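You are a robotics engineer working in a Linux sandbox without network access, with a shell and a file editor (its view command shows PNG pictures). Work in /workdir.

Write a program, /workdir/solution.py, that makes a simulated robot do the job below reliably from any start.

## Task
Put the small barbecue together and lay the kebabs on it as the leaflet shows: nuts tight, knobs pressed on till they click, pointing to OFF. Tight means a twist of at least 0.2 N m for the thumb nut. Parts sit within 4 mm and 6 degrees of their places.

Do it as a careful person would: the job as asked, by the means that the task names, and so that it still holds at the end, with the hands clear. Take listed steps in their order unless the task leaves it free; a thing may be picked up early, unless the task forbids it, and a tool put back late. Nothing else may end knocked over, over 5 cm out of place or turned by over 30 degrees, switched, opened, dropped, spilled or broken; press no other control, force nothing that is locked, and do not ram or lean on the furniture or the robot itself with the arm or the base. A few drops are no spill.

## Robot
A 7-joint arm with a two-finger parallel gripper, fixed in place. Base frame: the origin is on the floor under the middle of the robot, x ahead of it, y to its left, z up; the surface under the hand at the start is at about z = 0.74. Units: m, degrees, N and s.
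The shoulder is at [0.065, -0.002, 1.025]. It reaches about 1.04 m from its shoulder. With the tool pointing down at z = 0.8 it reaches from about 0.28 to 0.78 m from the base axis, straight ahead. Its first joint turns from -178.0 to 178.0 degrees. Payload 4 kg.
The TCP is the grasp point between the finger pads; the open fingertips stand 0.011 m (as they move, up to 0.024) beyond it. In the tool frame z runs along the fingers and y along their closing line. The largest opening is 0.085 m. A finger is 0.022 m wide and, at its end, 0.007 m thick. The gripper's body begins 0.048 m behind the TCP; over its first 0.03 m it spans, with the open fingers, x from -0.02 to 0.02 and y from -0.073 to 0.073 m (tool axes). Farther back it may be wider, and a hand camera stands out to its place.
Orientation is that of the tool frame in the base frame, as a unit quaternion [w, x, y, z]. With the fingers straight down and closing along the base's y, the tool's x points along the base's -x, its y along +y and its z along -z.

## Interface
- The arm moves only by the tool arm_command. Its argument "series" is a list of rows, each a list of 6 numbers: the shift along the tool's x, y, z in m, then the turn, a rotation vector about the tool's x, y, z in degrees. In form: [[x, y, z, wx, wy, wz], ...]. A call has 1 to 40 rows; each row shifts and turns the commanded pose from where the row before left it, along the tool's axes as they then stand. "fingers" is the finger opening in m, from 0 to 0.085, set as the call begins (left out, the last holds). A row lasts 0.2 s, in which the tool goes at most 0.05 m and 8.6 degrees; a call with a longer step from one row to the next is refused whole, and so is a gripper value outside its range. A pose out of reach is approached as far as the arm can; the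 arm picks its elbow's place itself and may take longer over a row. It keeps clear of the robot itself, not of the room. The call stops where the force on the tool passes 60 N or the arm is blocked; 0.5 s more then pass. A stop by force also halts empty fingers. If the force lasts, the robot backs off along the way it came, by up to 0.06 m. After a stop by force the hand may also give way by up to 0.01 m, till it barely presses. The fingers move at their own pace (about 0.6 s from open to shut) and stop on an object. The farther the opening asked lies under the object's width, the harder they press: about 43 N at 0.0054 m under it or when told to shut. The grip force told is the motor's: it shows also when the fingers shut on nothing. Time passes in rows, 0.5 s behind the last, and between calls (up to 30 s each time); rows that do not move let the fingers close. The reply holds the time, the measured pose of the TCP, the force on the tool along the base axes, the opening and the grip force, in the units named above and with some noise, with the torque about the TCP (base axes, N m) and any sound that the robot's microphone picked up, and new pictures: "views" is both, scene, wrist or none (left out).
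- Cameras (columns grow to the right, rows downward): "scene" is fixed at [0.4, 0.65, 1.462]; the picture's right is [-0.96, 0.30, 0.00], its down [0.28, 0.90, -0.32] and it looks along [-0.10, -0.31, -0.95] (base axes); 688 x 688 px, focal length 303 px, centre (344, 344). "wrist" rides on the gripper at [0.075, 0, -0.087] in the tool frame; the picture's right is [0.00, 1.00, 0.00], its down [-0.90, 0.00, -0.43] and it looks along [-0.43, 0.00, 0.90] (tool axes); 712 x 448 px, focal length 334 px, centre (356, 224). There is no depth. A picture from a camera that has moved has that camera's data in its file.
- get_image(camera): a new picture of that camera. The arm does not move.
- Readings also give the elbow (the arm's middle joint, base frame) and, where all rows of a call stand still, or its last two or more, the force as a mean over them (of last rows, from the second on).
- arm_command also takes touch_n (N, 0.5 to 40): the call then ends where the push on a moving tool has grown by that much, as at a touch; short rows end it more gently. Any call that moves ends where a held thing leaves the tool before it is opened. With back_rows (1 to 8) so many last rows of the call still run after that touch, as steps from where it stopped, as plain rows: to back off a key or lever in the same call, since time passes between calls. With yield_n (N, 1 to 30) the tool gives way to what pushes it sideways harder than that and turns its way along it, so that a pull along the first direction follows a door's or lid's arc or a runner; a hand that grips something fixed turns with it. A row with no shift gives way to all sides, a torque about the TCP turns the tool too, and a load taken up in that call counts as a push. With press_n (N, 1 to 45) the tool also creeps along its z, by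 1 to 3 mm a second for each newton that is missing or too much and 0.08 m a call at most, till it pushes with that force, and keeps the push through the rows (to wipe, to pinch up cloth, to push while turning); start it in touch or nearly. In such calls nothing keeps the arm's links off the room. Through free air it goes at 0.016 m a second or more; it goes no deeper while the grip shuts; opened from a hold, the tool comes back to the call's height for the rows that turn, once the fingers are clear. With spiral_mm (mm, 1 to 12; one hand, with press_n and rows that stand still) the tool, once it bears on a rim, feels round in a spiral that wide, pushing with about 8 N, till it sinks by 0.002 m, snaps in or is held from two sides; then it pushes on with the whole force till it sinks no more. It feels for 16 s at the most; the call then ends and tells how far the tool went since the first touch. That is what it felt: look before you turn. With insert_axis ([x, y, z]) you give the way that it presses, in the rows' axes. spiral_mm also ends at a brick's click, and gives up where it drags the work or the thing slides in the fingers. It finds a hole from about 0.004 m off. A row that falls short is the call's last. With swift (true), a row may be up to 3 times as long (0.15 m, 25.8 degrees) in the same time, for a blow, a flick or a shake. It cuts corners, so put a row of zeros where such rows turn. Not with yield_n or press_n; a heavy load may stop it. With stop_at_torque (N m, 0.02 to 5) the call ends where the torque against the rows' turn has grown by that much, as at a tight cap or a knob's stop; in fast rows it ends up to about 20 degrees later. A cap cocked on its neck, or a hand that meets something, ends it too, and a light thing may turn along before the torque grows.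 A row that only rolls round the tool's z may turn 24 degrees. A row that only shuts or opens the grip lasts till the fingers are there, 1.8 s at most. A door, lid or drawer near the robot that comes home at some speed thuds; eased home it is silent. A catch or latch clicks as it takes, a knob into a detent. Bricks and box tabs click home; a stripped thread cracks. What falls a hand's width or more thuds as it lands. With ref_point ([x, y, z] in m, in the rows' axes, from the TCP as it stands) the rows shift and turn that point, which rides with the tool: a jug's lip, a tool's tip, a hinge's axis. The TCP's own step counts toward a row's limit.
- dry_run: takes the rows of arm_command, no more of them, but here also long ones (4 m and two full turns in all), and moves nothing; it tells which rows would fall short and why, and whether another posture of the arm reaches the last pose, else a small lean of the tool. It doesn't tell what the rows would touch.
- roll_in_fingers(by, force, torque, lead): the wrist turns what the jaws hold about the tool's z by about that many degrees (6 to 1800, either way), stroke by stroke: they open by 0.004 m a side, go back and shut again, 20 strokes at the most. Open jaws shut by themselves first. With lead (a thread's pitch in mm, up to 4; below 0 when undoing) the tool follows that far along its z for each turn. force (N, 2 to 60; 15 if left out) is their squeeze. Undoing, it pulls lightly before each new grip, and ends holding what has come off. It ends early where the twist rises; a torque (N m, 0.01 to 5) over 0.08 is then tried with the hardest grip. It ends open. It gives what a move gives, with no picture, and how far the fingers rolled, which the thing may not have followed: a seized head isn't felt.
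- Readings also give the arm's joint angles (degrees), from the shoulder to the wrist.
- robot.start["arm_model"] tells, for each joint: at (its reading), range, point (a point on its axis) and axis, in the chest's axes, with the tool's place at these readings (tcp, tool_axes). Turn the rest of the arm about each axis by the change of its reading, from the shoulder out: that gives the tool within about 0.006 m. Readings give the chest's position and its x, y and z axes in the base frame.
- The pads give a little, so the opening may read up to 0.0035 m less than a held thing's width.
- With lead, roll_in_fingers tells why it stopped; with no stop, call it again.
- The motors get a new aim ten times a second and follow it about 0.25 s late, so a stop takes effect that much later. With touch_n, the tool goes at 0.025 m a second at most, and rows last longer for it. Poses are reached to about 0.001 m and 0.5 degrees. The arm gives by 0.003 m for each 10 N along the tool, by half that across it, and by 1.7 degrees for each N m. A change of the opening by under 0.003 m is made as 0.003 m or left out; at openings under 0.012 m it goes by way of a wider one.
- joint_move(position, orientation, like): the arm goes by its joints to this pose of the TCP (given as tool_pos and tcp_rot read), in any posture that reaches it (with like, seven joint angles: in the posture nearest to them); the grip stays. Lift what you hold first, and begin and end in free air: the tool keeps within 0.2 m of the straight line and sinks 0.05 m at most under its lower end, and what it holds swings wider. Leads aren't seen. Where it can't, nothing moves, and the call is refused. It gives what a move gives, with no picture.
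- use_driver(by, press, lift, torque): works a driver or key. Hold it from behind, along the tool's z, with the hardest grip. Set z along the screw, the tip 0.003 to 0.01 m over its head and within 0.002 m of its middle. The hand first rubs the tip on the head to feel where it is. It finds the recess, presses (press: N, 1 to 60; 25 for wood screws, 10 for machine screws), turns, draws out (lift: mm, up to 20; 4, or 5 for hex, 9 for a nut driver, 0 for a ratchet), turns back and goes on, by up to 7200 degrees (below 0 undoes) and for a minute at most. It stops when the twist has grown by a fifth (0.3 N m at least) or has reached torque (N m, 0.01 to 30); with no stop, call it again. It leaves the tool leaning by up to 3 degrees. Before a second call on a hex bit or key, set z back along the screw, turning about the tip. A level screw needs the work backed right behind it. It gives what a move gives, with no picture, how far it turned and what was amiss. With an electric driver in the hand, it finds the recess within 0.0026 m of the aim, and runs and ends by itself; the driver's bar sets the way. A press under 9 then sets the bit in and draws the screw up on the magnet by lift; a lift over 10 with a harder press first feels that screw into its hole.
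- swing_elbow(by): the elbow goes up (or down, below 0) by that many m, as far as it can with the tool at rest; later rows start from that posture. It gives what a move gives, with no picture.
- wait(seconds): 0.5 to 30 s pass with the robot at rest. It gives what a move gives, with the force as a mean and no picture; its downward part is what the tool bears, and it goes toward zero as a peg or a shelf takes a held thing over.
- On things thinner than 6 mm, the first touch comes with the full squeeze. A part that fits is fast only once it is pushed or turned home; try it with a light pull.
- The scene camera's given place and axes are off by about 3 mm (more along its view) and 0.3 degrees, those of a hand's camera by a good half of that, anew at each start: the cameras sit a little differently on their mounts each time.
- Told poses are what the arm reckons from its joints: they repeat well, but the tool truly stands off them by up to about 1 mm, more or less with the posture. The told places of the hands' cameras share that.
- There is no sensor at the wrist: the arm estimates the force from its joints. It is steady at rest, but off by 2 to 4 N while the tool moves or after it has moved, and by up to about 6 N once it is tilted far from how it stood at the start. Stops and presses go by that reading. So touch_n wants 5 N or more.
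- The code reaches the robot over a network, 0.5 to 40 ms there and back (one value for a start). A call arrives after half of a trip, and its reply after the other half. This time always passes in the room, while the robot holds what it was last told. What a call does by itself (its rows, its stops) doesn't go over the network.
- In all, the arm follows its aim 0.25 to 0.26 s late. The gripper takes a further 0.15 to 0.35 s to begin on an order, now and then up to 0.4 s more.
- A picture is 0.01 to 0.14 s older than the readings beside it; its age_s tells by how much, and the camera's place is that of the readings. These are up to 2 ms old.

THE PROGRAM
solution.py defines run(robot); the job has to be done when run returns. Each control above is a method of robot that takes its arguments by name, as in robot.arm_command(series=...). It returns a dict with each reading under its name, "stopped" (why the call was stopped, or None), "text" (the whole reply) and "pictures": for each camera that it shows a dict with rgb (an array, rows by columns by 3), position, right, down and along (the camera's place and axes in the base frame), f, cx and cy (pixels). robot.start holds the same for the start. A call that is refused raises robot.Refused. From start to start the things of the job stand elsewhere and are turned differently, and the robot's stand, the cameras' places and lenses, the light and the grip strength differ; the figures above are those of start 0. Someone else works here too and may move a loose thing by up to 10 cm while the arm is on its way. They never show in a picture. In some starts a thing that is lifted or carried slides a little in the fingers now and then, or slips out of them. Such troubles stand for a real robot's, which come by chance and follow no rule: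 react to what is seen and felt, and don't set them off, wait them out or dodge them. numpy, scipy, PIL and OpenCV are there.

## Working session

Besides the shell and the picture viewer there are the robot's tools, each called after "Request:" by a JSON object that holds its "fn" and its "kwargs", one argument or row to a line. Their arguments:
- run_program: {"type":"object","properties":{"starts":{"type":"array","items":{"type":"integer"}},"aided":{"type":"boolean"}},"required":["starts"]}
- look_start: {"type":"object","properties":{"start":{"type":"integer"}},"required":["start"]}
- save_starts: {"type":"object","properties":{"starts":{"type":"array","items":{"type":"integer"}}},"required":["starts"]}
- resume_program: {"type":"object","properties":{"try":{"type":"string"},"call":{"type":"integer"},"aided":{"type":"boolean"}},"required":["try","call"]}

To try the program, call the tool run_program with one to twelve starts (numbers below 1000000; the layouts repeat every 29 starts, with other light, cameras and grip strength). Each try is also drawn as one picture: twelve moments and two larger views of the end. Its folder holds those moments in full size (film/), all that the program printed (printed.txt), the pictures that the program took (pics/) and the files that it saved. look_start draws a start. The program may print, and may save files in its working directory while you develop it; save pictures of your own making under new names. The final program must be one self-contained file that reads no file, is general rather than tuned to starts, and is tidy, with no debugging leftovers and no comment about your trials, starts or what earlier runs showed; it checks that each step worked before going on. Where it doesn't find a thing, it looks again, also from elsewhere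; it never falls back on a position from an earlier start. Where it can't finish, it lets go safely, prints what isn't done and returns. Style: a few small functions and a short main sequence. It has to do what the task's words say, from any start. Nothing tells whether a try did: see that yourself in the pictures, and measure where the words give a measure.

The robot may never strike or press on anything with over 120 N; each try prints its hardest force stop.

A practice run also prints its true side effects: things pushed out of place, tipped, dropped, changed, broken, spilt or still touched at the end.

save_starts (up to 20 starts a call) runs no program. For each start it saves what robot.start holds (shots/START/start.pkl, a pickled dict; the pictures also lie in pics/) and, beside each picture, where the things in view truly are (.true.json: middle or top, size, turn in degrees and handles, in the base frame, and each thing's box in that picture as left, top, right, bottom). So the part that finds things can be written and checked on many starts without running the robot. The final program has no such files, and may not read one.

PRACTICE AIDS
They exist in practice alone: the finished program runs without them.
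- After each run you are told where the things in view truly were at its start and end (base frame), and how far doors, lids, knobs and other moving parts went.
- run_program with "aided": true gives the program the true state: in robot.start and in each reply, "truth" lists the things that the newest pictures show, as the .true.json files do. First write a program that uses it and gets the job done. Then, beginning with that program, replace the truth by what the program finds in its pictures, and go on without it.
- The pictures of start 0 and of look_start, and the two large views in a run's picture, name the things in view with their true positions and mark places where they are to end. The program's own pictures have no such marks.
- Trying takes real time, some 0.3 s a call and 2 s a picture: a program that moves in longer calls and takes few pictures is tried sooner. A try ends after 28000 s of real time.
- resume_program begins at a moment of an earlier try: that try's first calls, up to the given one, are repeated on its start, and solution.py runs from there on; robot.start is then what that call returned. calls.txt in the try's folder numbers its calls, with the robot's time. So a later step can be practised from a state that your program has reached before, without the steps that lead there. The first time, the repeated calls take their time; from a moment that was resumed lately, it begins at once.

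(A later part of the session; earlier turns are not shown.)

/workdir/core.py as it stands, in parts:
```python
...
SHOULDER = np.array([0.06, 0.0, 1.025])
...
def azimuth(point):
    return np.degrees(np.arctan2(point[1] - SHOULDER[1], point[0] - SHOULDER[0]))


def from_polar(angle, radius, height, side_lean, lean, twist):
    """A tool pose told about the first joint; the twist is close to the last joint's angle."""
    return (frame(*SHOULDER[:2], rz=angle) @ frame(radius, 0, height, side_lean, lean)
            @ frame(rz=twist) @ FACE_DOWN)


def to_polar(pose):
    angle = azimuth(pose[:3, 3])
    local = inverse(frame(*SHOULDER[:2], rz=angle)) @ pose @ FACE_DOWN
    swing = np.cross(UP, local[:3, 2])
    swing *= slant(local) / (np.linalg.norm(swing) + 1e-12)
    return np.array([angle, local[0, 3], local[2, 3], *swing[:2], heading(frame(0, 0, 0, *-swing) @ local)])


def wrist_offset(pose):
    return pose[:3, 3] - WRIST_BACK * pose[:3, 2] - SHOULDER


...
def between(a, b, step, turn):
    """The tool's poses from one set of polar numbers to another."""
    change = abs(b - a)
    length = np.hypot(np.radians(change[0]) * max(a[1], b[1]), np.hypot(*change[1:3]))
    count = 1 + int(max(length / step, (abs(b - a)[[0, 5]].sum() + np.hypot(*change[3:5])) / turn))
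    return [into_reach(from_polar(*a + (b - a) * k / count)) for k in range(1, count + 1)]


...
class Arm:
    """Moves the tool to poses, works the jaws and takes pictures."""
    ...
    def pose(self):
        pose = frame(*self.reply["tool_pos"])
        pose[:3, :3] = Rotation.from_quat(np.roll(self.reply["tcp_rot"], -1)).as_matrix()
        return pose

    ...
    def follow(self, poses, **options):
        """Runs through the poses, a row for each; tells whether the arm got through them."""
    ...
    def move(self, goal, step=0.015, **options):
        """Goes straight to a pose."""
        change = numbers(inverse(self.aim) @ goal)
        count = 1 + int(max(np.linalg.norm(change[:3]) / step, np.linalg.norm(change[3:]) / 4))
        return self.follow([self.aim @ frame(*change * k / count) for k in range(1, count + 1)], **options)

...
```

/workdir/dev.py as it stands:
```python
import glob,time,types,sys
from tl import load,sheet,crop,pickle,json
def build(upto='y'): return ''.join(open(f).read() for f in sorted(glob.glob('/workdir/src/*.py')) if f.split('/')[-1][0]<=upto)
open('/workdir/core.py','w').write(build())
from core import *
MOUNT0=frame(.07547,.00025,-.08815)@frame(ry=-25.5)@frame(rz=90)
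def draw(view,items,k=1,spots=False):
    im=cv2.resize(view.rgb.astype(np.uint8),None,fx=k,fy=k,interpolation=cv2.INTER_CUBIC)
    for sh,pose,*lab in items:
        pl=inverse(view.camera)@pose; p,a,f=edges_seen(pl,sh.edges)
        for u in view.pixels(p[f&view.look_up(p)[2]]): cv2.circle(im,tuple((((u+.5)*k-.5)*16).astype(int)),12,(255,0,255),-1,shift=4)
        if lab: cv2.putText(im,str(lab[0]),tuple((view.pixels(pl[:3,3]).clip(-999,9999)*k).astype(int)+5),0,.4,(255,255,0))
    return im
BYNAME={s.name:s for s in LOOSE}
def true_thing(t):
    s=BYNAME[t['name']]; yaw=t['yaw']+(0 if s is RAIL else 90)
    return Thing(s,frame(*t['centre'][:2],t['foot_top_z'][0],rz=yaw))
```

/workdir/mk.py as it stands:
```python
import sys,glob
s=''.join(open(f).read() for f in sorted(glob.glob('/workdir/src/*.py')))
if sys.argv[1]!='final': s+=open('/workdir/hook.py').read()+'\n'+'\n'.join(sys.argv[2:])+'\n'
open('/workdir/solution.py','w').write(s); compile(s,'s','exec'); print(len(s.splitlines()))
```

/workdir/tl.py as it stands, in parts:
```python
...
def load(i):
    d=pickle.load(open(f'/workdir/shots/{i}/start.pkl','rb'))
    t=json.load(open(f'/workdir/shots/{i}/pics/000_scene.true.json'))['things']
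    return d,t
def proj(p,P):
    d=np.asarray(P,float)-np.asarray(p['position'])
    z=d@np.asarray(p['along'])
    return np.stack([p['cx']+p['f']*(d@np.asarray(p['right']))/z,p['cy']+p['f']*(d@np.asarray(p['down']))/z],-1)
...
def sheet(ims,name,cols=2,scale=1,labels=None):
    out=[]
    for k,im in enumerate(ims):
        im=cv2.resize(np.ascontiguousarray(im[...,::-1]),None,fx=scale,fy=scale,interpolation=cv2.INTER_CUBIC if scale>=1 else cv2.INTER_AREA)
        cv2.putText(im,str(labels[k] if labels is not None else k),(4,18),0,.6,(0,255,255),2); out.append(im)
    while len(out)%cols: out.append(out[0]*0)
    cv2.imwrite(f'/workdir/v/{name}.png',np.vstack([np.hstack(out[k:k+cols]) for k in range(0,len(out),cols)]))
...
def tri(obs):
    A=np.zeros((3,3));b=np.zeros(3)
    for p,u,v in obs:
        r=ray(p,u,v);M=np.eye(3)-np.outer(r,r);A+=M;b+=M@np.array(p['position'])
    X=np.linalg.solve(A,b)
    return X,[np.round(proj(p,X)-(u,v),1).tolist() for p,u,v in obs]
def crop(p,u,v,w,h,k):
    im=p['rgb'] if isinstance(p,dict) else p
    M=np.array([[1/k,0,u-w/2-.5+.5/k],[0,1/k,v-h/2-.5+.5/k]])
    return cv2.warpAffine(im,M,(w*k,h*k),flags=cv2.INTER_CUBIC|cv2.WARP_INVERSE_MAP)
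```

View /workdir/start0/pics/000_scene.png

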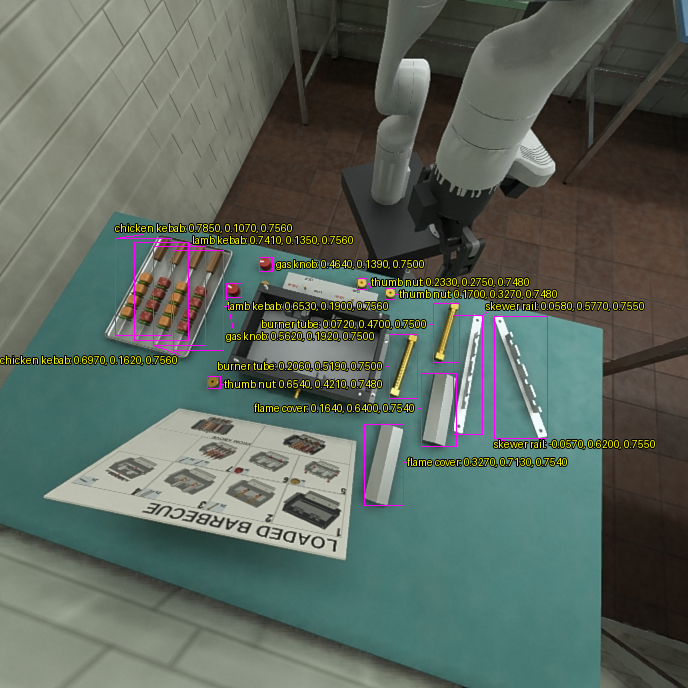

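```bash
cd /workdir && cat runs/010_start0/log.txt | cut -c1-300; ls runs/010_start0/film; cat runs/010_start0/printed.txt; python3 -c "
from tl import *
for i in range(29):
    d,t=load(i); print(i, np.round(d['pictures']['scene']['position'],3), d['tool_pos'], d['joint angles'], d['elbow'])
print(d['arm_model']); print(d.keys())
"
```

```text
    0.0 get_bearings
    8.6   #2 arm_ 30 {} p[0.0254, 0.5115, 1.0699] F[-0.5, 0.0, -1.3] g0.0852/0.1 j[96.1, 25.0, 1.0, 70.0, 2.5, 81.0, -34.4] stops so far: 1 stopped in row 30: the arm was blocked (arm near the robot's body); the commanded pose is now the measured one
    8.6 SETBACK in get_bearings stopped in row 30: the arm was blocked (arm near the robot's body); the commanded pose is now the measured one
    9.5   #3 arm_ 2 {} p[0.0257, 0.5115, 1.07] F[-0.5, 0.1, -1.3] g0.0852/0.0 j[96.1, 25.0, 1.1, 70.0, 2.5, 81.0, -34.4] stops so far: 1
00_0s.png
01_0s.png
02_0s.png
03_0s.png
04_0s.png
05_0s.png
06_9s.png
07_9s.png
08_9s.png
09_9s.png
10_10s.png
11_10s.png
Stopped: stopped in row 30: the arm was blocked (arm near the robot's body); the commanded pose is now the measured one. Not done: 
sim 9.5 real 13
0 [0.4   0.65  1.462] [0.1859, 0.4208, 1.0732] [72.9, 17.7, -0.3, 80.2, 0.1, 82.1, 106.8] [0.103, 0.1199, 1.4259]
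1 [ 0.22  -0.65   1.462] [0.4223, 0.1823, 1.0846] [3.0, 15.5, -31.6, 83.8, 8.1, 83.1, 145.3] [0.169, -0.001, 1.431]
2 [0.4   0.5   1.302] [0.2667, 0.374, 1.0227] [60.3, 17.7, -0.7, 89.6, 0.2, 72.8, 119.0] [0.128, 0.1079, 1.426]
3 [0.22  0.65  1.462] [0.3275, 0.3059, 1.0576] [47.3, 13.7, -1.7, 88.5, 0.4, 77.8, 130.9] [0.1311, 0.07, 1.434]
4 [ 0.05  -0.5    1.302] [0.4275, -0.1694, 1.119] [-4.3, 12.7, 27.1, 79.6, -5.7, 89.0, -149.0] [0.155, -0.013, 1.435]
5 [0.4   0.5   1.302] [0.4541, 0.0731, 1.0835] [-33.3, 23.3, -65.1, 84.2, 21.1, 85.8, 148.5] [0.19, -0.0959, 1.4129]
6 [0.4   0.5   1.462] [0.2706, -0.2615, 1.12] [-49.2, 2.9, 2.3, 89.9, -0.1, 87.2, -128.5] [0.0701, -0.02, 1.4451]
7 [0.05  0.65  1.462] [0.4633, 0.2836, 1.0436] [26.8, 26.6, -13.6, 73.1, 6.1, 81.1, 140.0] [0.23, 0.079, 1.4019]
8 [0.05  0.5   1.462] [0.4204, -0.1398, 1.1154] [3.9, 10.3, 31.6, 83.6, -5.3, 87.6, -152.6] [0.1391, -0.0009, 1.4379]
9 [0.4   0.65  1.302] [0.3008, 0.3253, 1.0494] [53.7, 13.6, 0.6, 90.1, -0.2, 76.3, 126.9] [0.123, 0.077, 1.4342]
10 [ 0.4   -0.65   1.302] [0.3496, -0.2988, 1.0484] [-45.6, 15.2, 0.5, 88.2, -0.1, 76.6, -133.8] [0.133, -0.0832, 1.4313]
11 [0.4   0.5   1.462] [0.3798, -0.2594, 1.1306] [-21.1, 13.6, 24.6, 76.2, -5.6, 91.3, -135.0] [0.1519, -0.0421, 1.4328]
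12 [ 0.4   -0.5    1.462] [0.4292, -0.1971, 1.0593] [1.7, 17.1, 41.0, 87.3, -11.3, 79.8, -139.9] [0.1879, -0.0029, 1.4261]
13 [ 0.4   -0.65   1.462] [0.4597, -0.0107, 1.0917] [126.2, -42.7, 78.4, 86.0, 42.6, 100.8, 138.0] [0.234, -0.2211, 1.3381]
14 [0.05  0.5   1.462] [0.4867, -0.2227, 1.0297] [-2.7, 27.4, 40.6, 79.1, -17.7, 79.9, -136.9] [0.257, -0.016, 1.396]
15 [0.22  0.5   1.462] [0.4268, -0.0051, 1.0715] [119.4, -37.9, 78.8, 94.8, 37.2, 92.9, 138.8] [0.1938, -0.2161, 1.361]
16 [ 0.4   -0.5    1.462] [0.2442, -0.2862, 1.1165] [-54.9, 3.5, 2.8, 89.9, -0.2, 86.6, -122.3] [0.0712, -0.0252, 1.4448]
17 [0.05  0.5   1.462] [0.4492, -0.09, 1.1092] [13.8, 12.6, 35.2, 82.5, -7.2, 87.3, -159.0] [0.1539, 0.016, 1.4349]
18 [0.4   0.65  1.462] [0.4381, 0.1403, 1.0449] [-21.9, 24.1, -61.5, 89.6, 21.4, 79.1, 138.3] [0.2112, -0.0697, 1.4109]
19 [0.22  0.65  1.462] [0.4806, 0.1148, 1.0691] [-22.5, 28.3, -61.6, 80.1, 24.7, 85.9, 142.2] [0.236, -0.0819, 1.3979]
20 [ 0.22  -0.65   1.462] [0.1639, -0.4525, 1.0401] [-75.1, 21.8, 3.2, 80.2, -1.2, 78.0, -101.6] [0.095, -0.153, 1.415]
21 [0.4   0.5   1.462] [0.2008, 0.4138, 1.0411] [69.9, 18.3, -1.6, 85.4, 0.5, 76.4, 108.5] [0.11, 0.1222, 1.4241]
22 [ 0.4   -0.5    1.462] [0.4422, 0.3162, 1.0551] [36.8, 26.1, -4.3, 71.0, 1.8, 83.0, 139.1] [0.211, 0.106, 1.403]
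23 [ 0.4   -0.65   1.462] [0.4485, -0.1012, 1.0804] [-0.7, 12.4, 18.1, 86.5, -3.9, 81.8, -161.1] [0.1519, -0.0069, 1.435]
24 [ 0.4   -0.65   1.462] [0.3561, 0.2724, 1.0309] [36.8, 14.3, -7.2, 93.0, 1.9, 72.9, 135.7] [0.146, 0.057, 1.4331]
25 [0.4   0.65  1.462] [0.3491, 0.2989, 1.0773] [43.1, 14.6, -3.5, 83.8, 0.9, 81.7, 133.4] [0.1412, 0.068, 1.4319]
26 [0.05  0.5   1.462] [0.4572, 0.2938, 1.0451] [29.6, 26.5, -11.2, 72.7, 5.1, 81.2, 139.6] [0.225, 0.0871, 1.4019]
27 [ 0.4   -0.65   1.302] [0.507, 0.0503, 1.0499] [-31.2, 32.7, -65.0, 80.1, 29.4, 85.4, 147.7] [0.246, -0.1228, 1.3821]
28 [0.05  0.5   1.462] [0.4095, 0.1428, 1.1173] [-19.5, 15.0, -55.0, 82.6, 12.2, 88.7, 145.1] [0.1549, -0.0421, 1.4332]
{'at': [-19.46, 14.97, -54.97, 82.59, 12.24, 88.65, 145.11], 'range': [[-175.0, 175.0], [-126.0, 126.0], [-175.0, 175.0], [2.0, 145.0], [-175.0, 175.0], [-117.0, 117.0], [-175.0, 175.0]], 'point': [[0.06, 0.0, -0.1284], [0.0582, -0.0051, 0.0], [0.1073, -0.0292, 0.2032], [0.155, -0.0422, 0.4078], [0.3225, 0.0821, 0.4045], [0.4093, 0.1427, 0.4021], [0.4094, 0.1429, 0.2347]], 'axis': [[0.0, 0.0, 1.0], [0.3331, 0.9429, 0.0], [-0.2435, 0.0861, -0.9661], [-0.5547, 0.8047, 0.2115], [-0.8204, -0.5714, 0.0225], [-0.5715, 0.8206, -0.0005], [-0.0012, -0.0002, 1.0]], 'slides': [False, False, False, False, False, False, False], 'tcp': [0.4095, 0.1429, 0.0926], 'tool_axes': [[-1.0, 0.0005, -0.0012], [0.0005, 1.0, 0.0002], [0.0012, 0.0002, -1.0]]}
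dict_keys(['stopped', 'text', 'time', 'tool_pos', 'tcp_rot', 'force', 'ft_torque', 'finger_gap', 'grip_force', 'joint angles', 'elbow', 'chest position', 'chest axes', 'pictures', 'arm_model'])
```

View /workdir/runs/010_start0/film.png

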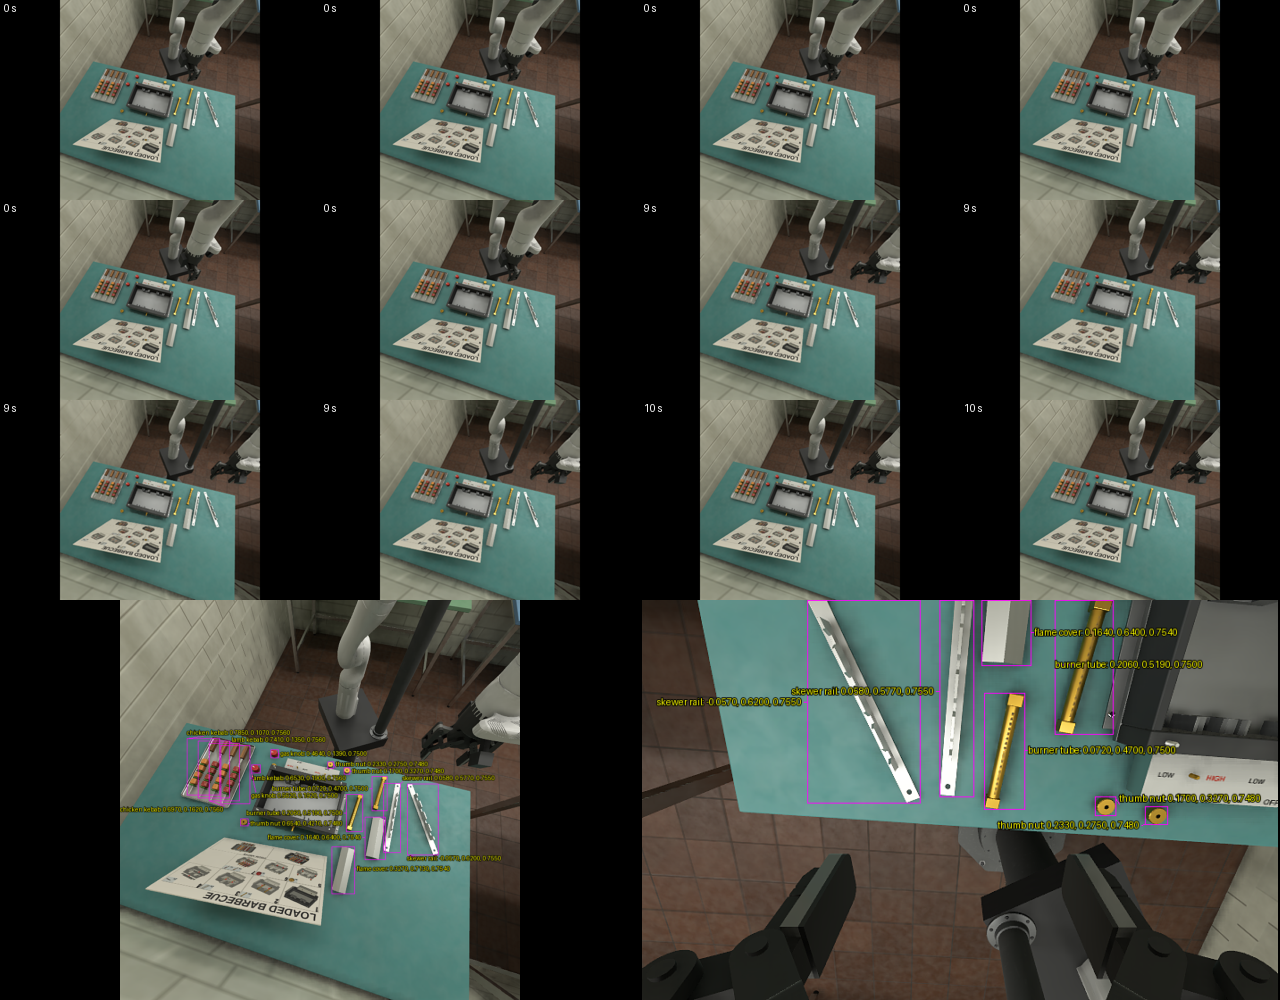

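```bash
cd /workdir && python3 -c "
from tl import *
out=[];lab=[]
for i in range(29):
    d,t=load(i); p=d['pictures']['scene']; u,v=proj(p,(0.03,0,0.9))
    out.append(crop(p,u,v,300,300,1)); lab.append(f'{i} {p[\"position\"][0]:.2f},{p[\"position\"][1]:.2f}')
sheet(out,'a',6,.8,lab)
"; ls runs/010_start0/pics runs/010_start24/pics; cat runs/010_start24/log.txt runs/010_start9/log.txt | cut -c1-200
```

```text
runs/010_start0/pics:
000_scene.json
000_scene.png
000_wrist.json
000_wrist.png
001_scene.json
001_scene.png

runs/010_start24/pics:
000_scene.json
000_scene.png
000_wrist.json
000_wrist.png
001_scene.json
001_scene.png
004_wrist.json
004_wrist.png
006_wrist.json
006_wrist.png
009_wrist.json
009_wrist.png
011_wrist.json
011_wrist.png
014_wrist.json
014_wrist.png
016_wrist.json
016_wrist.png
019_wrist.json
019_wrist.png
021_wrist.json
021_wrist.png
024_wrist.json
024_wrist.png
    0.0 get_bearings
   10.1   #2 arm_ 38 {} p[0.2076, 0.4877, 1.07] F[-0.4, 0.5, 0.2] g0.0851/0.1 j[81.3, 24.6, 10.2, 70.9, -1.1, 80.8, -35.5]
   12.5   #4 arm_ 7 {} p[0.2069, 0.4888, 1.0705] F[2.2, -0.4, 0.2] g0.0851/0.1 j[95.5, 12.0, 8.0, 99.0, 32.9, 50.5, -68.6]
   20.6   #6 arm_ 38 {} p[0.6609, -0.1223, 1.0691] F[1.8, 1.7, -1.9] g0.0851/0.1 j[-22.9, 29.1, 6.3, 73.8, -38.1, 65.7, 77.0]
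   22.8   #8 arm_ 8 {} p[0.66, -0.1212, 1.07] F[0.6, 0.1, 0.7] g0.0851/0.0 j[-8.0, 42.3, 15.7, 40.6, -14.7, 95.1, 54.2]
   26.6   #10 arm_ 16 {} p[0.4332, 0.1826, 1.0704] F[2.0, 0.5, 1.4] g0.0851/0.1 j[33.6, 10.9, 10.6, 90.2, -3.4, 74.3, 14.2]
   28.5   #12 arm_ 7 {} p[0.4902, 0.2254, 1.07] F[-0.9, 0.5, 0.6] g0.0851/0.0 j[31.1, 4.2, 9.0, 106.6, -13.3, 39.2, 22.5]
   34.6   #14 arm_ 26 {} p[0.5082, 0.2302, 0.9609] F[-0.3, -0.4, 1.6] g0.0851/0.1 j[53.6, 34.6, 33.4, 80.4, -6.6, 71.1, -94.7]
   39.3   #16 arm_ 21 {} p[0.5035, 0.235, 0.9118] F[0.7, 1.4, 1.4] g0.0851/0.1 j[29.0, 26.2, 1.5, 100.5, -0.6, 41.4, 0.4]
   44.1   #18 arm_ 21 {} p[0.5021, 0.2432, 0.9608] F[0.3, 0.7, 2.3] g0.0851/0.0 j[5.4, 35.8, -28.5, 78.3, 4.6, 71.3, 97.0]
   44.1 mount [1.5, -1.4, -4.2, 0.1, -0.1, 0.2] bbq [536.6, 259.7, 739.8, 0.0, 0.0, 36.6] [1, 2, 2, 2, 1, 2, 2, 4]
   76.5   #20 arm_ 9 {} p[0.5017, 0.2428, 1.0709] F[1.3, 0.9, 1.5] g0.0851/0.0 j[6.3, 32.0, -29.4, 63.7, 3.2, 89.1, 95.7]
    0.0 get_bearings
   10.2   #2 arm_ 37 {} p[0.1059, 0.4956, 1.0701] F[1.7, -0.8, -1.1] g0.0853/0.1 j[96.5, 23.4, 15.6, 73.1, -2.8, 80.7, -41.0]
   13.3   #4 arm_ 7 {} p[0.1059, 0.4954, 1.0707] F[1.8, -0.9, 0.0] g0.0853/0.0 j[89.5, 13.9, -16.9, 97.2, 41.8, 59.9, -83.0]
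   21.9   #6 arm_ 40 {} p[0.6077, -0.0543, 1.0698] F[-0.5, -1.8, -0.6] g0.0853/0.0 j[-25.6, 21.4, -4.9, 85.4, -32.7, 61.1, 75.6]
   22.8   #7 arm_ 2 {} p[0.6055, -0.0767, 1.0698] F[1.0, 1.0, -0.6] g0.0853/0.1 j[-28.8, 21.6, -4.9, 85.8, -34.5, 61.3, 79.3]
   24.9   #9 arm_ 8 {} p[0.6055, -0.0764, 1.0699] F[0.8, 0.0, 0.3] g0.0853/0.1 j[-8.7, 31.1, 3.3, 60.1, -5.8, 85.5, 52.8]
   29.1   #11 arm_ 18 {} p[0.355, 0.2089, 1.0695] F[2.6, -0.6, -1.3] g0.0853/0.1 j[26.2, 4.1, -9.2, 98.2, 0.3, 72.8, 5.6]
   31.0   #13 arm_ 7 {} p[0.4085, 0.2551, 1.0697] F[2.1, -0.8, 2.6] g0.0853/0.0 j[24.2, -3.1, -7.9, 114.0, -8.9, 37.9, 14.5]
   36.9   #15 arm_ 25 {} p[0.4275, 0.2614, 0.9612] F[0.2, 0.4, 0.1] g0.0853/0.1 j[45.2, 26.0, 3.1, 90.3, 11.0, 67.6, -110.7]
   41.6   #17 arm_ 21 {} p[0.4197, 0.266, 0.9114] F[0.9, -1.0, -1.1] g0.0853/0.2 j[18.3, 22.3, -23.7, 109.9, 15.1, 38.4, -14.0]
   46.4   #19 arm_ 21 {} p[0.4174, 0.273, 0.9605] F[-0.2, -0.5, -1.1] g0.0853/0.1 j[-4.2, 37.4, -56.6, 89.4, 19.8, 69.1, 83.1]
```

View /workdir/v/a.png

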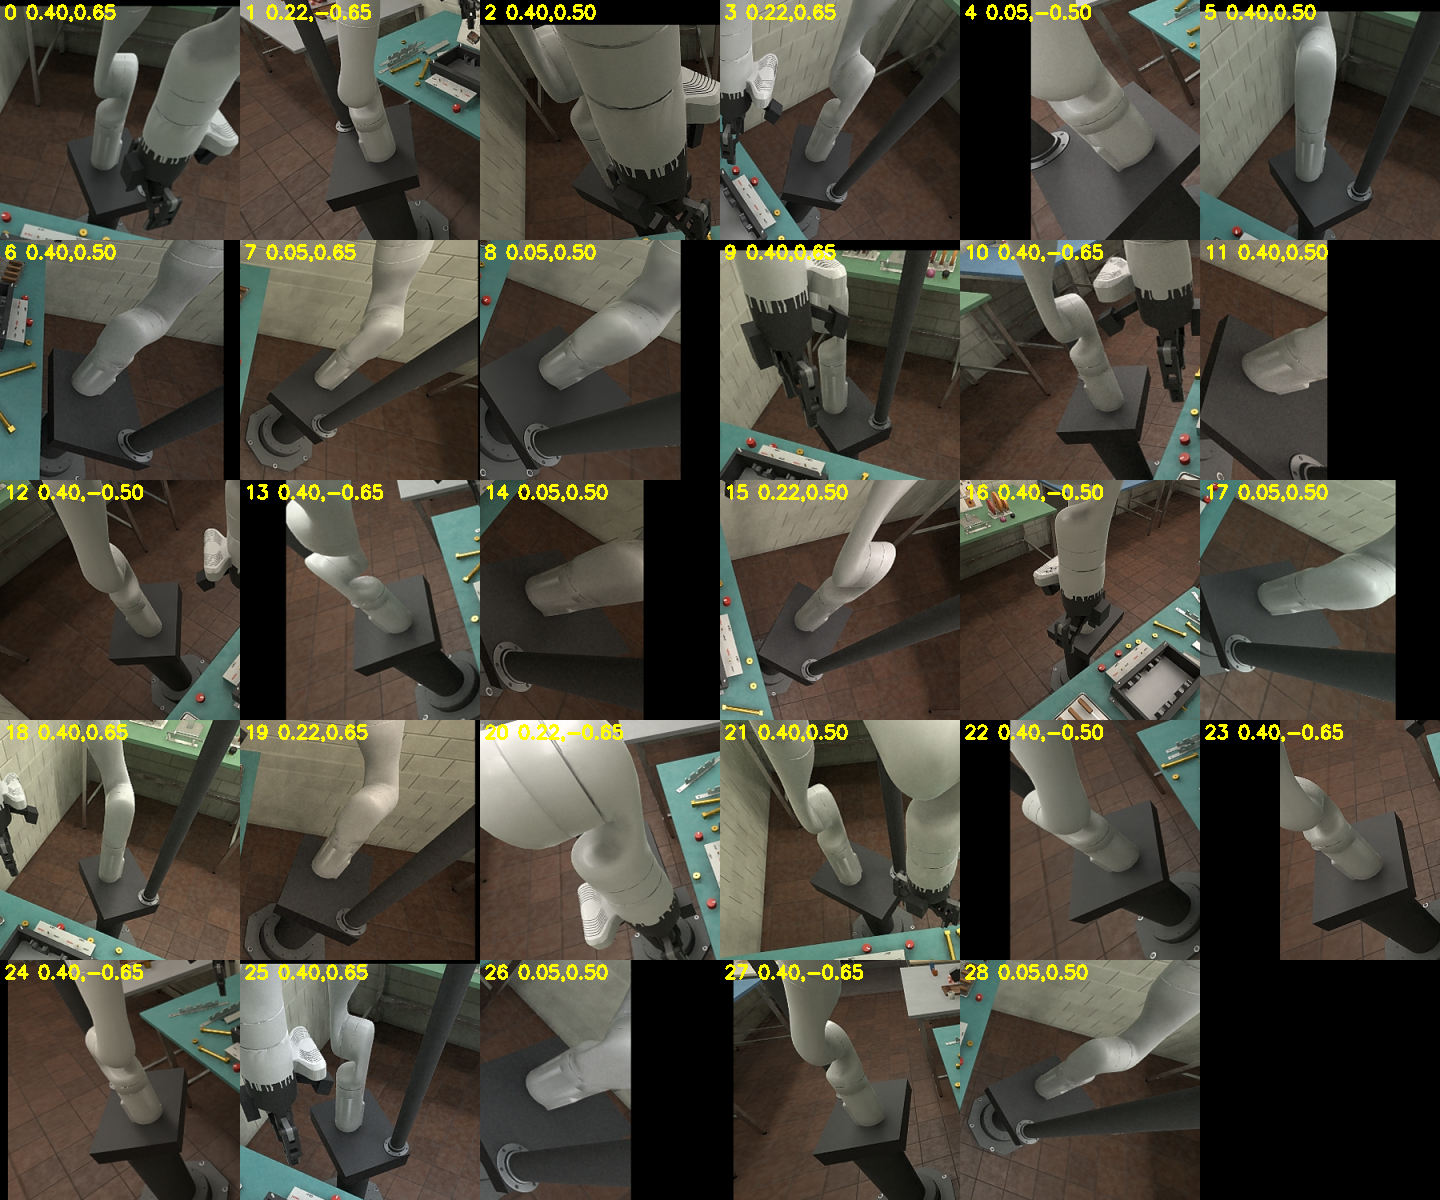

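```bash
cd /workdir && cat > m4.py <<'E'
from dev import *
from tl import proj,tri
obs=[]
for i,(a,b) in {5:(200,239),18:(187.5,224),7:(104,231),1:(132.5,157.5),4:(106,182),8:(74,255),15:(115,237)}.items():
    p=load(i)[0]['pictures']['scene']; u,v=proj(p,(0.03,0,0.9)); obs.append((p,u-150+a,v-150+b))
print(tri(obs))
for i in range(29):
    d,t=load(i); L=[(azimuth(np.array(x['centre'])),np.hypot(x['centre'][0]-.06,x['centre'][1]),x['name'][:5]) for x in t if x['name'] in BYNAME]
    L.sort(); print(i,len(L),[(round(a),round(r,2),n) for a,r,n in L[:1]+L[-2:]], 'rmin %.2f rmax %.2f'%(min(l[1] for l in L),max(l[1] for l in L)))
E
python3 m4.py; cat runs/010_start15/log.txt runs/010_start12/log.txt runs/010_start26/log.txt| cut -c1-250
```

```text
(array([-0.05666187,  0.17560958,  0.74315524]), [[0.2, -0.4], [-2.7, -2.0], [-0.0, 2.7], [5.4, -3.6], [-2.2, 5.4], [3.9, 0.9], [0.1, 2.5]])
0 15 [(8, np.float64(0.73), 'chick'), (90, np.float64(0.58), 'skewe'), (101, np.float64(0.63), 'skewe')] rmin 0.32 rmax 0.76
1 15 [(-13, np.float64(0.64), 'chick'), (79, np.float64(0.58), 'skewe'), (80, np.float64(0.65), 'skewe')] rmin 0.30 rmax 0.69
2 16 [(-8, np.float64(0.7), 'chick'), (79, np.float64(0.44), 'burne'), (81, np.float64(0.62), 'skewe')] rmin 0.27 rmax 0.70
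3 16 [(4, np.float64(0.63), 'chick'), (90, np.float64(0.54), 'burne'), (96, np.float64(0.8), 'skewe')] rmin 0.31 rmax 0.80
4 15 [(-47, np.float64(0.74), 'chick'), (42, np.float64(0.64), 'skewe'), (46, np.float64(0.71), 'burne')] rmin 0.32 rmax 0.74
5 16 [(-8, np.float64(0.67), 'chick'), (78, np.float64(0.56), 'burne'), (79, np.float64(0.84), 'skewe')] rmin 0.36 rmax 0.84
6 16 [(-58, np.float64(0.44), 'gas k'), (32, np.float64(0.33), 'burne'), (39, np.float64(0.53), 'skewe')] rmin 0.23 rmax 0.78
7 16 [(-4, np.float64(0.7), 'chick'), (77, np.float64(0.66), 'skewe'), (87, np.float64(0.79), 'skewe')] rmin 0.36 rmax 0.81
8 16 [(-13, np.float64(0.76), 'chick'), (72, np.float64(0.49), 'burne'), (72, np.float64(0.61), 'skewe')] rmin 0.29 rmax 0.76
9 16 [(-6, np.float64(0.7), 'chick'), (90, np.float64(0.56), 'burne'), (91, np.float64(0.67), 'skewe')] rmin 0.28 rmax 0.70
10 16 [(-59, np.float64(0.63), 'chick'), (30, np.float64(0.38), 'burne'), (32, np.float64(0.76), 'skewe')] rmin 0.31 rmax 0.76
11 16 [(-48, np.float64(0.49), 'gas k'), (24, np.float64(0.61), 'skewe'), (32, np.float64(0.66), 'skewe')] rmin 0.34 rmax 0.82
12 15 [(-75, np.float64(0.62), 'chick'), (8, np.float64(0.57), 'burne'), (14, np.float64(0.79), 'skewe')] rmin 0.37 rmax 0.81
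13 16 [(-54, np.float64(0.72), 'chick'), (40, np.float64(0.68), 'skewe'), (42, np.float64(0.49), 'thumb')] rmin 0.27 rmax 0.73
14 16 [(-22, np.float64(0.41), 'gas k'), (68, np.float64(0.52), 'skewe'), (71, np.float64(0.66), 'skewe')] rmin 0.26 rmax 0.80
15 16 [(3, np.float64(0.81), 'thumb'), (92, np.float64(0.49), 'burne'), (96, np.float64(0.75), 'skewe')] rmin 0.29 rmax 0.81
16 16 [(-58, np.float64(0.59), 'chick'), (38, np.float64(0.59), 'skewe'), (46, np.float64(0.67), 'skewe')] rmin 0.22 rmax 0.67
17 16 [(-5, np.float64(0.73), 'chick'), (82, np.float64(0.47), 'burne'), (86, np.float64(0.67), 'skewe')] rmin 0.29 rmax 0.73
18 16 [(0, np.float64(0.72), 'chick'), (92, np.float64(0.6), 'burne'), (93, np.float64(0.7), 'skewe')] rmin 0.35 rmax 0.74
19 16 [(-28, np.float64(0.7), 'chick'), (63, np.float64(0.74), 'flame'), (64, np.float64(0.53), 'thumb')] rmin 0.37 rmax 0.74
20 16 [(-62, np.float64(0.73), 'chick'), (29, np.float64(0.43), 'burne'), (46, np.float64(0.57), 'skewe')] rmin 0.24 rmax 0.73
21 16 [(-2, np.float64(0.67), 'chick'), (85, np.float64(0.55), 'burne'), (88, np.float64(0.76), 'skewe')] rmin 0.33 rmax 0.76
22 16 [(-35, np.float64(0.77), 'thumb'), (55, np.float64(0.62), 'skewe'), (56, np.float64(0.45), 'burne')] rmin 0.35 rmax 0.77
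23 16 [(-44, np.float64(0.78), 'chick'), (40, np.float64(0.63), 'skewe'), (42, np.float64(0.77), 'burne')] rmin 0.33 rmax 0.78
24 16 [(-7, np.float64(0.79), 'chick'), (69, np.float64(0.4), 'thumb'), (77, np.float64(0.67), 'skewe')] rmin 0.34 rmax 0.79
25 16 [(3, np.float64(0.67), 'chick'), (88, np.float64(0.74), 'skewe'), (95, np.float64(0.81), 'burne')] rmin 0.34 rmax 0.81
26 16 [(-23, np.float64(0.71), 'chick'), (53, np.float64(0.69), 'burne'), (55, np.float64(0.9), 'skewe')] rmin 0.43 rmax 0.90
27 16 [(-39, np.float64(0.74), 'chick'), (41, np.float64(0.7), 'skewe'), (50, np.float64(0.67), 'skewe')] rmin 0.33 rmax 0.76
28 16 [(3, np.float64(0.79), 'chick'), (79, np.float64(0.62), 'skewe'), (87, np.float64(0.74), 'skewe')] rmin 0.36 rmax 0.79
    0.0 get_bearings
    8.0   #2 arm_ 40 {} p[0.3981, 0.2973, 1.0714] F[-0.9, 1.2, 0.8] g0.0852/0.0 j[175.3, -42.9, 88.3, 81.9, 45.6, 96.6, 36.6] out of reach, approached as far as the arm can: row 26 (row 26: joint 1 at its end (1 is at the shoulder); short by 0.015 m 
    0.0 get_bearings
    8.0   #2 arm_ 27 {} p[0.6931, 0.1177, 1.0698] F[1.3, 0.5, 1.2] g0.0852/0.0 j[13.9, 50.5, 8.5, 23.6, -3.1, 103.0, -47.7]
   10.1   #4 arm_ 8 {} p[0.6931, 0.1177, 1.0707] F[0.6, -0.2, 0.9] g0.0852/0.0 j[35.4, 34.2, 20.6, 66.0, 19.9, 63.5, -64.5]
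   17.8   #6 arm_ 36 {} p[0.2189, -0.476, 1.0696] F[0.4, -0.2, 0.8] g0.0852/0.0 j[-71.2, 10.0, 19.1, 102.4, -39.9, 51.3, 71.5]
   19.9   #8 arm_ 8 {} p[0.2199, -0.477, 1.0695] F[0.7, -0.4, 1.5] g0.0852/0.1 j[-59.1, 24.0, 22.8, 73.1, -12.3, 80.9, 42.8]
   24.2   #10 arm_ 19 {} p[0.4573, -0.1796, 1.0694] F[0.9, -0.4, 1.1] g0.0852/0.2 j[-13.8, 13.8, 12.5, 86.7, -1.8, 75.1, -12.2]
   26.4   #12 arm_ 8 {} p[0.5124, -0.2238, 1.0698] F[0.7, -0.5, 1.8] g0.0852/0.0 j[-8.9, 6.8, 13.4, 103.8, 11.5, 39.3, -23.7]
   31.5   #14 arm_ 22 {} p[0.524, -0.2416, 0.9601] F[-1.2, 0.6, 0.7] g0.0852/0.0 j[-4.2, 36.9, 30.0, 75.5, -5.7, 73.3, -95.8]
   36.2   #16 arm_ 21 {} p[0.5239, -0.2341, 0.9121] F[0.1, -0.4, 1.7] g0.0852/0.0 j[-27.5, 28.0, -0.7, 97.2, 0.3, 42.6, 0.0]
   40.9   #18 arm_ 21 {} p[0.5292, -0.2289, 0.9611] F[0.5, -0.2, 0.4] g0.0852/0.1 j[-50.6, 38.7, -32.5, 74.4, 7.9, 73.1, 94.6]
   40.9 mount [0.2, 2.5, 1.6, 0.1, -0.1, 0.1] bbq [551.9, -255.3, 739.1, 0.0, 0.0, -38.2] [1, 2, 2, 2, 2, 2, 2, 4]
    0.0 get_bearings
   10.1   #2 arm_ 38 {} p[0.4409, 0.5286, 1.0698] F[0.1, -0.6, -0.3] g0.085/0.1 j[59.3, 52.7, 20.6, 19.3, -13.6, 105.4, -43.4]
   12.4   #4 arm_ 8 {} p[0.4828, 0.5915, 1.0704] F[0.5, 0.7, 1.2] g0.085/0.0 j[77.2, 47.9, 32.4, 42.4, 3.4, 71.3, -51.9]
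   19.3   #6 arm_ 32 {} p[0.5825, -0.162, 1.069] F[0.8, 0.2, -0.3] g0.085/0.0 j[-14.6, 13.6, 17.4, 97.7, -35.9, 46.0, 58.2]
   21.4   #8 arm_ 8 {} p[0.5829, -0.1621, 1.0689] F[0.6, -1.2, 0.3] g0.085/0.0 j[-5.2, 30.4, 25.0, 63.4, -15.0, 84.4, 35.1]
   25.4   #10 arm_ 17 {} p[0.5328, 0.2154, 1.0706] F[-1.5, -0.4, 0.3] g0.085/0.1 j[37.2, 26.0, 20.5, 69.5, -8.1, 81.4, -10.6]
   27.3   #12 arm_ 7 {} p[0.6021, 0.2248, 1.07] F[-1.1, -0.2, 0.2] g0.085/0.0 j[45.0, 18.3, 23.5, 89.9, 2.3, 42.3, -18.0]
   32.3   #14 arm_ 21 {} p[0.6249, 0.2189, 0.9601] F[-0.2, -0.3, 0.2] g0.085/0.0 j[42.5, 50.2, 40.3, 52.9, -17.7, 85.2, -90.5]
   37.0   #16 arm_ 21 {} p[0.6187, 0.2261, 0.9127] F[-0.2, -1.0, 2.8] g0.085/0.1 j[28.3, 37.9, 11.0, 79.1, -9.0, 51.8, 6.5]
   41.8   #18 arm_ 21 {} p[0.6176, 0.2333, 0.9598] F[0.6, -0.7, -0.7] g0.085/0.0 j[9.9, 48.2, -17.1, 51.7, 0.8, 83.5, 100.2]
```

```bash
cd /workdir && cat > x1.py <<'E'
def run(robot):
    arm=Arm(robot)
    def say(n):
        r=arm.reply; ex=[l for l in r['text'].split('\n') if l.split(':')[0] not in _KEYS]
        print(n,r['time'],'pol',to_polar(arm.pose).round(2).tolist(),r['joint angles'],ex[:3] if r['time'] else '')
    def jm(pose,d=0):
        p=to_polar(pose); az=azimuth(wrist_offset(pose)+SHOULDER)
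        try: arm.reply=robot.joint_move(position=pose[:3,3].tolist(),orientation=np.roll(Rotation.from_matrix(pose[:3,:3]).as_quat(),1).tolist(),like=[az+d,30,1.6*d,80,-.7*d,70,p[5]+.6*d])
        except robot.Refused as e: print('refused',e)
        arm.aim=arm.pose
    say('start'); p=arm.polar; p[2]=1.12; p[1]=.45
    arm.follow(between(arm.polar,p,.03,6)); say('up')
    p[5]=0; jm(from_polar(*p)); say('jm untwist')
    arm.reply=robot.arm_command(series=[[0,0,0,0,0,20]]*5); arm.aim=arm.pose; say('roll')
    jm(arm.pose); say('jm same')
    arm.reply=robot.arm_command(series=[[0,0,0,0,0,-5]]*20); arm.aim=arm.pose; say('roll slow')
    arm.reply=robot.swing_elbow(by=.3); arm.aim=arm.pose; say('swing')
    jm(from_polar(-40,.55,1.1,0,0,60)); say('jm far')
    jm(from_polar(80,.55,1.1,0,0,-60)); say('jm sweep')
    jm(from_polar(101,.63,1.0,0,0,0),-18); say('jm mast')
    arm.move(from_polar(101,.63,.82,0,0,0)); say('down')
    arm.reply=robot.arm_command(series=[[0,0,0,0,0,0]]*25); say('rest')
    arm.follow(between(arm.polar,np.array([108,.63,.85,0,0,0]),.03,6)); say('further')
    arm.follow(between(arm.polar,np.array([108,.63,1.05,0,0,0]),.03,6)); say('up')
    arm.follow(between(arm.polar,np.array([60,.5,1.07,0,0,0]),.03,6)); say('back')
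E
python3 mk.py dev "$(cat x1.py)"
```

```text
1327
```

Request:
{"fn": "run_program", "kwargs": {
  "starts": [0,15]
}}

```text
start 0: the program ran to its end; ended at 49 s after 14 calls; force stops 0; side effects: none; picture: runs/011_start0/film.png
truly, at the start (base frame, m): burner tube middle [0.206, 0.519, 0.75], turned 141.0 degrees; flame cover middle [0.164, 0.64, 0.754], turned -33.0 degrees; burner tube middle [0.072, 0.47, 0.75], turned -38.0 degrees; flame cover middle [0.327, 0.713, 0.754], turned -33.0 degrees; skewer rail middle [-0.057, 0.62, 0.755], turned -97.0 degrees; skewer rail middle [0.058, 0.577, 0.755], turned 56.0 degrees; lamb kebab middle [0.741, 0.135, 0.756], turned -32.0 degrees; lamb kebab middle [0.653, 0.19, 0.756], turned -32.0 degrees; chicken kebab middle [0.785, 0.107, 0.756], turned -32.0 degrees; chicken kebab middle [0.697, 0.162, 0.756], turned -32.0 degrees; gas knob middle [0.464, 0.139, 0.75], turned 65.0 degrees; gas knob middle [0.562, 0.192, 0.75], turned 38.0 degrees; thumb nut middle [0.17, 0.327, 0.748], turned 79.0 degrees; thumb nut middle [0.233, 0.275, 0.748], turned -122.0 degrees; thumb nut middle [0.654, 0.421, 0.748], turned -16.0 degrees
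truly, at the end (base frame, m): burner tube middle [0.206, 0.519, 0.75], turned 141.0 degrees; flame cover middle [0.164, 0.64, 0.754], turned -33.0 degrees; burner tube middle [0.072, 0.47, 0.75], turned -38.0 degrees; flame cover middle [0.327, 0.713, 0.754], turned -33.0 degrees; skewer rail middle [-0.057, 0.62, 0.755], turned -97.0 degrees; skewer rail middle [0.058, 0.577, 0.755], turned 56.0 degrees; lamb kebab middle [0.741, 0.135, 0.756], turned -32.0 degrees; lamb kebab middle [0.653, 0.19, 0.756], turned -32.0 degrees; chicken kebab middle [0.785, 0.107, 0.756], turned -32.0 degrees; chicken kebab middle [0.697, 0.162, 0.756], turned -32.0 degrees; gas knob middle [0.464, 0.139, 0.75], turned 65.0 degrees; gas knob middle [0.562, 0.192, 0.75], turned 38.0 degrees; thumb nut middle [0.17, 0.327, 0.748], turned 79.0 degrees; thumb nut middle [0.481, 0.206, 0.748], turned -89.0 degrees; thumb nut middle [0.233, 0.275, 0.748], turned -122.0 degrees; thumb nut middle [0.654, 0.421, 0.748], turned -16.0 degrees
start 0.0 pol [73.34, 0.44, 1.07, 0.0, -0.0, 106.66] [72.9, 17.7, -0.3, 80.2, 0.1, 82.1, 106.8] 
up 1.1 pol [73.32, 0.45, 1.12, 0.03, -0.11, 106.68] [72.6, 18.7, -0.8, 70.1, 0.3, 91.1, 106.6] ["joints allow a turn about the tool's z of: [210.0, -70.0]"]
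jm untwist 7.2 pol [73.36, 0.45, 1.12, -0.18, 0.14, -0.19] [72.4, 18.9, -1.4, 69.9, 0.6, 91.3, -0.6] []
roll 9.4 pol [73.35, 0.45, 1.12, 0.23, 0.01, -100.29] [97.3, 20.4, 37.6, 71.2, -12.5, 92.3, -88.8] ["joints allow a turn about the tool's z of: [0.0, -280.0]"]
jm same 11.8 pol [73.29, 0.45, 1.12, -0.01, 0.11, -100.25] [72.8, 19.0, -0.5, 70.0, 0.1, 91.2, -100.3] []
roll slow 16.3 pol [73.33, 0.45, 1.12, 0.07, 0.09, -0.0] [60.7, 20.2, -19.4, 69.4, 6.5, 91.5, -5.6] ["joints allow a turn about the tool's z of: [180.0, -220.0]"]
swing 17.1 pol [73.34, 0.45, 1.12, 0.07, 0.09, -0.18] [60.8, 20.2, -19.3, 69.4, 6.5, 91.5, -5.7] ['out of reach, approached as far as the arm can: row 1']
jm far 22.1 pol [-39.98, 0.55, 1.1, -0.16, -0.01, 60.13] [-35.9, 34.4, 9.6, 48.9, -5.3, 97.0, 63.3] []
jm sweep 29.1 pol [80.03, 0.55, 1.1, -0.32, -0.12, -60.11] [84.7, 34.3, 10.7, 49.1, -5.8, 97.0, -56.6] []
jm mast 32.6 pol [101.01, 0.63, 1.0, 0.02, 0.16, -0.13] [100.4, 48.8, -1.4, 39.9, 1.0, 91.4, -0.6] []
down 35.7 pol [101.02, 0.63, 0.82, -0.18, -0.15, 0.17] [100.6, 55.3, -0.9, 60.3, 1.0, 64.3, -0.3] ["joints allow a turn about the tool's z of: [90.0, -200.0]"]
rest 41.2 pol [101.02, 0.63, 0.82, -0.26, -0.22, 0.18] [100.6, 55.2, -0.9, 60.3, 1.0, 64.3, -0.3] ["joints allow a turn about the tool's z of: [90.0, -200.0]"]
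further 42.6 pol [108.05, 0.63, 0.85, -0.09, -0.07, -0.07] [106.8, 53.4, -2.7, 58.3, 2.4, 68.2, -1.3] ["joints allow a turn about the tool's z of: [30.0, -200.0]"]
up 44.7 pol [107.87, 0.63, 1.05, -0.09, -0.07, 0.11] [107.0, 49.8, -3.4, 28.7, 2.7, 101.4, -0.6] ["joints allow a turn about the tool's z of: [100.0, -180.0]"]
back 49.2 pol [59.97, 0.5, 1.07, 0.26, -0.01, 0.13] [65.2, 26.2, 9.6, 68.4, -4.5, 85.7, 3.8] ["joints allow a turn about the tool's z of: [220.0, -190.0]"]

start 15: the program ran to its end; ended at 52 s after 14 calls; force stops 0; side effects: none; picture: runs/011_start15/film.png
truly, at the start (base frame, m): burner tube middle [0.046, 0.493, 0.75], turned -44.0 degrees; flame cover middle [0.231, 0.634, 0.754], turned -50.0 degrees; burner tube middle [0.114, 0.446, 0.75], turned -70.0 degrees; flame cover middle [0.277, 0.548, 0.754], turned 134.0 degrees; skewer rail middle [-0.014, 0.742, 0.755], turned 86.0 degrees; skewer rail middle [0.13, 0.652, 0.755], turned 38.0 degrees; lamb kebab middle [0.703, 0.098, 0.756], turned -43.0 degrees; lamb kebab middle [0.627, 0.169, 0.756], turned -43.0 degrees; chicken kebab middle [0.741, 0.063, 0.756], turned -43.0 degrees; chicken kebab middle [0.665, 0.134, 0.756], turned -43.0 degrees; gas knob middle [0.376, 0.091, 0.75], turned 127.0 degrees; gas knob middle [0.45, 0.123, 0.75], turned -130.0 degrees; thumb nut middle [0.12, 0.343, 0.748], turned 101.0 degrees; thumb nut middle [0.18, 0.262, 0.748], turned -85.0 degrees; thumb nut middle [0.438, 0.04, 0.748], turned 33.0 degrees; thumb nut middle [0.873, 0.049, 0.748], turned 117.0 degrees
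truly, at the end (base frame, m): burner tube middle [0.046, 0.493, 0.75], turned -44.0 degrees; flame cover middle [0.231, 0.634, 0.754], turned -50.0 degrees; burner tube middle [0.114, 0.446, 0.75], turned -70.0 degrees; flame cover middle [0.277, 0.548, 0.754], turned 134.0 degrees; skewer rail middle [-0.014, 0.742, 0.755], turned 86.0 degrees; skewer rail middle [0.13, 0.652, 0.755], turned 38.0 degrees; lamb kebab middle [0.703, 0.098, 0.756], turned -43.0 degrees; lamb kebab middle [0.627, 0.169, 0.756], turned -43.0 degrees; chicken kebab middle [0.741, 0.063, 0.756], turned -43.0 degrees; chicken kebab middle [0.665, 0.134, 0.756], turned -43.0 degrees; gas knob middle [0.376, 0.091, 0.75], turned 127.0 degrees; gas knob middle [0.45, 0.123, 0.75], turned -130.0 degrees; thumb nut middle [0.12, 0.343, 0.748], turned 101.0 degrees; thumb nut middle [0.18, 0.262, 0.748], turned -85.0 degrees; thumb nut middle [0.438, 0.04, 0.748], turned 33.0 degrees; leaflet middle [0.543, 0.678, 0.873], turned -62.0 degrees
start 0.0 pol [-0.8, 0.37, 1.07, 0.0, -0.11, -179.2] [119.4, -37.9, 78.8, 94.8, 37.2, 92.9, 138.8] 
up 1.5 pol [-0.79, 0.45, 1.12, 0.12, -0.11, -179.21] [135.5, -40.9, 88.8, 71.9, 42.5, 104.3, 145.7] ["joints allow a turn about the tool's z of: [350.0, -40.0]"]
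jm untwist 9.5 pol [-0.83, 0.45, 1.12, -0.0, -0.0, 0.25] [-0.4, 18.8, 0.9, 70.0, -0.3, 91.2, 0.7] []
roll 11.5 pol [-0.85, 0.45, 1.12, -0.04, -0.48, -100.18] [37.0, 25.6, 63.9, 72.0, -23.1, 95.2, -79.0] ["joints allow a turn about the tool's z of: [120.0, -270.0]"]
jm same 14.9 pol [-0.89, 0.45, 1.12, -0.11, -0.4, -100.23] [1.5, 18.4, 3.7, 70.6, -1.0, 90.6, -99.1] []
roll slow 19.4 pol [-0.86, 0.45, 1.12, 0.12, -0.46, -0.28] [-9.4, 19.2, -12.7, 70.0, 4.0, 90.8, -3.6] ["joints allow a turn about the tool's z of: [180.0, -220.0]"]
swing 20.2 pol [-0.83, 0.45, 1.12, 0.23, -0.46, -0.32] [-9.4, 19.2, -12.7, 70.0, 4.0, 90.8, -3.8] ['out of reach, approached as far as the arm can: row 1']
jm far 24.3 pol [-39.98, 0.55, 1.1, 0.34, -0.13, 59.9] [-36.2, 34.3, 9.5, 49.1, -5.6, 96.9, 63.2] []
jm sweep 31.4 pol [80.03, 0.55, 1.1, 0.03, 0.25, -59.88] [84.1, 34.7, 9.9, 48.4, -5.6, 97.6, -56.6] []
jm mast 35.0 pol [101.02, 0.63, 1.0, -0.07, 0.09, -0.15] [100.2, 48.9, -2.4, 39.8, 1.9, 91.4, -0.9] []
down 38.1 pol [100.97, 0.63, 0.82, -0.02, -0.16, 0.23] [100.1, 55.3, -1.7, 60.3, 1.6, 64.2, -0.6] ["joints allow a turn about the tool's z of: [90.0, -200.0]"]
rest 43.6 pol [100.98, 0.63, 0.82, -0.02, -0.16, 0.22] [100.1, 55.3, -1.7, 60.3, 1.6, 64.2, -0.5] ["joints allow a turn about the tool's z of: [90.0, -200.0]"]
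further 44.9 pol [108.0, 0.63, 0.85, 0.03, 0.16, 0.14] [106.4, 53.6, -3.5, 57.8, 3.0, 68.8, -1.5] ["joints allow a turn about the tool's z of: [30.0, -200.0]"]
up 47.0 pol [107.96, 0.63, 1.05, 0.13, -0.19, 0.02] [106.8, 49.7, -4.2, 28.8, 3.1, 101.4, -0.8] ["joints allow a turn about the tool's z of: [90.0, -180.0]"]
back 51.5 pol [60.08, 0.5, 1.07, 0.21, 0.14, -0.08] [65.0, 26.1, 8.9, 68.3, -4.1, 85.9, 3.3] ["joints allow a turn about the tool's z of: [220.0, -190.0]"]
```

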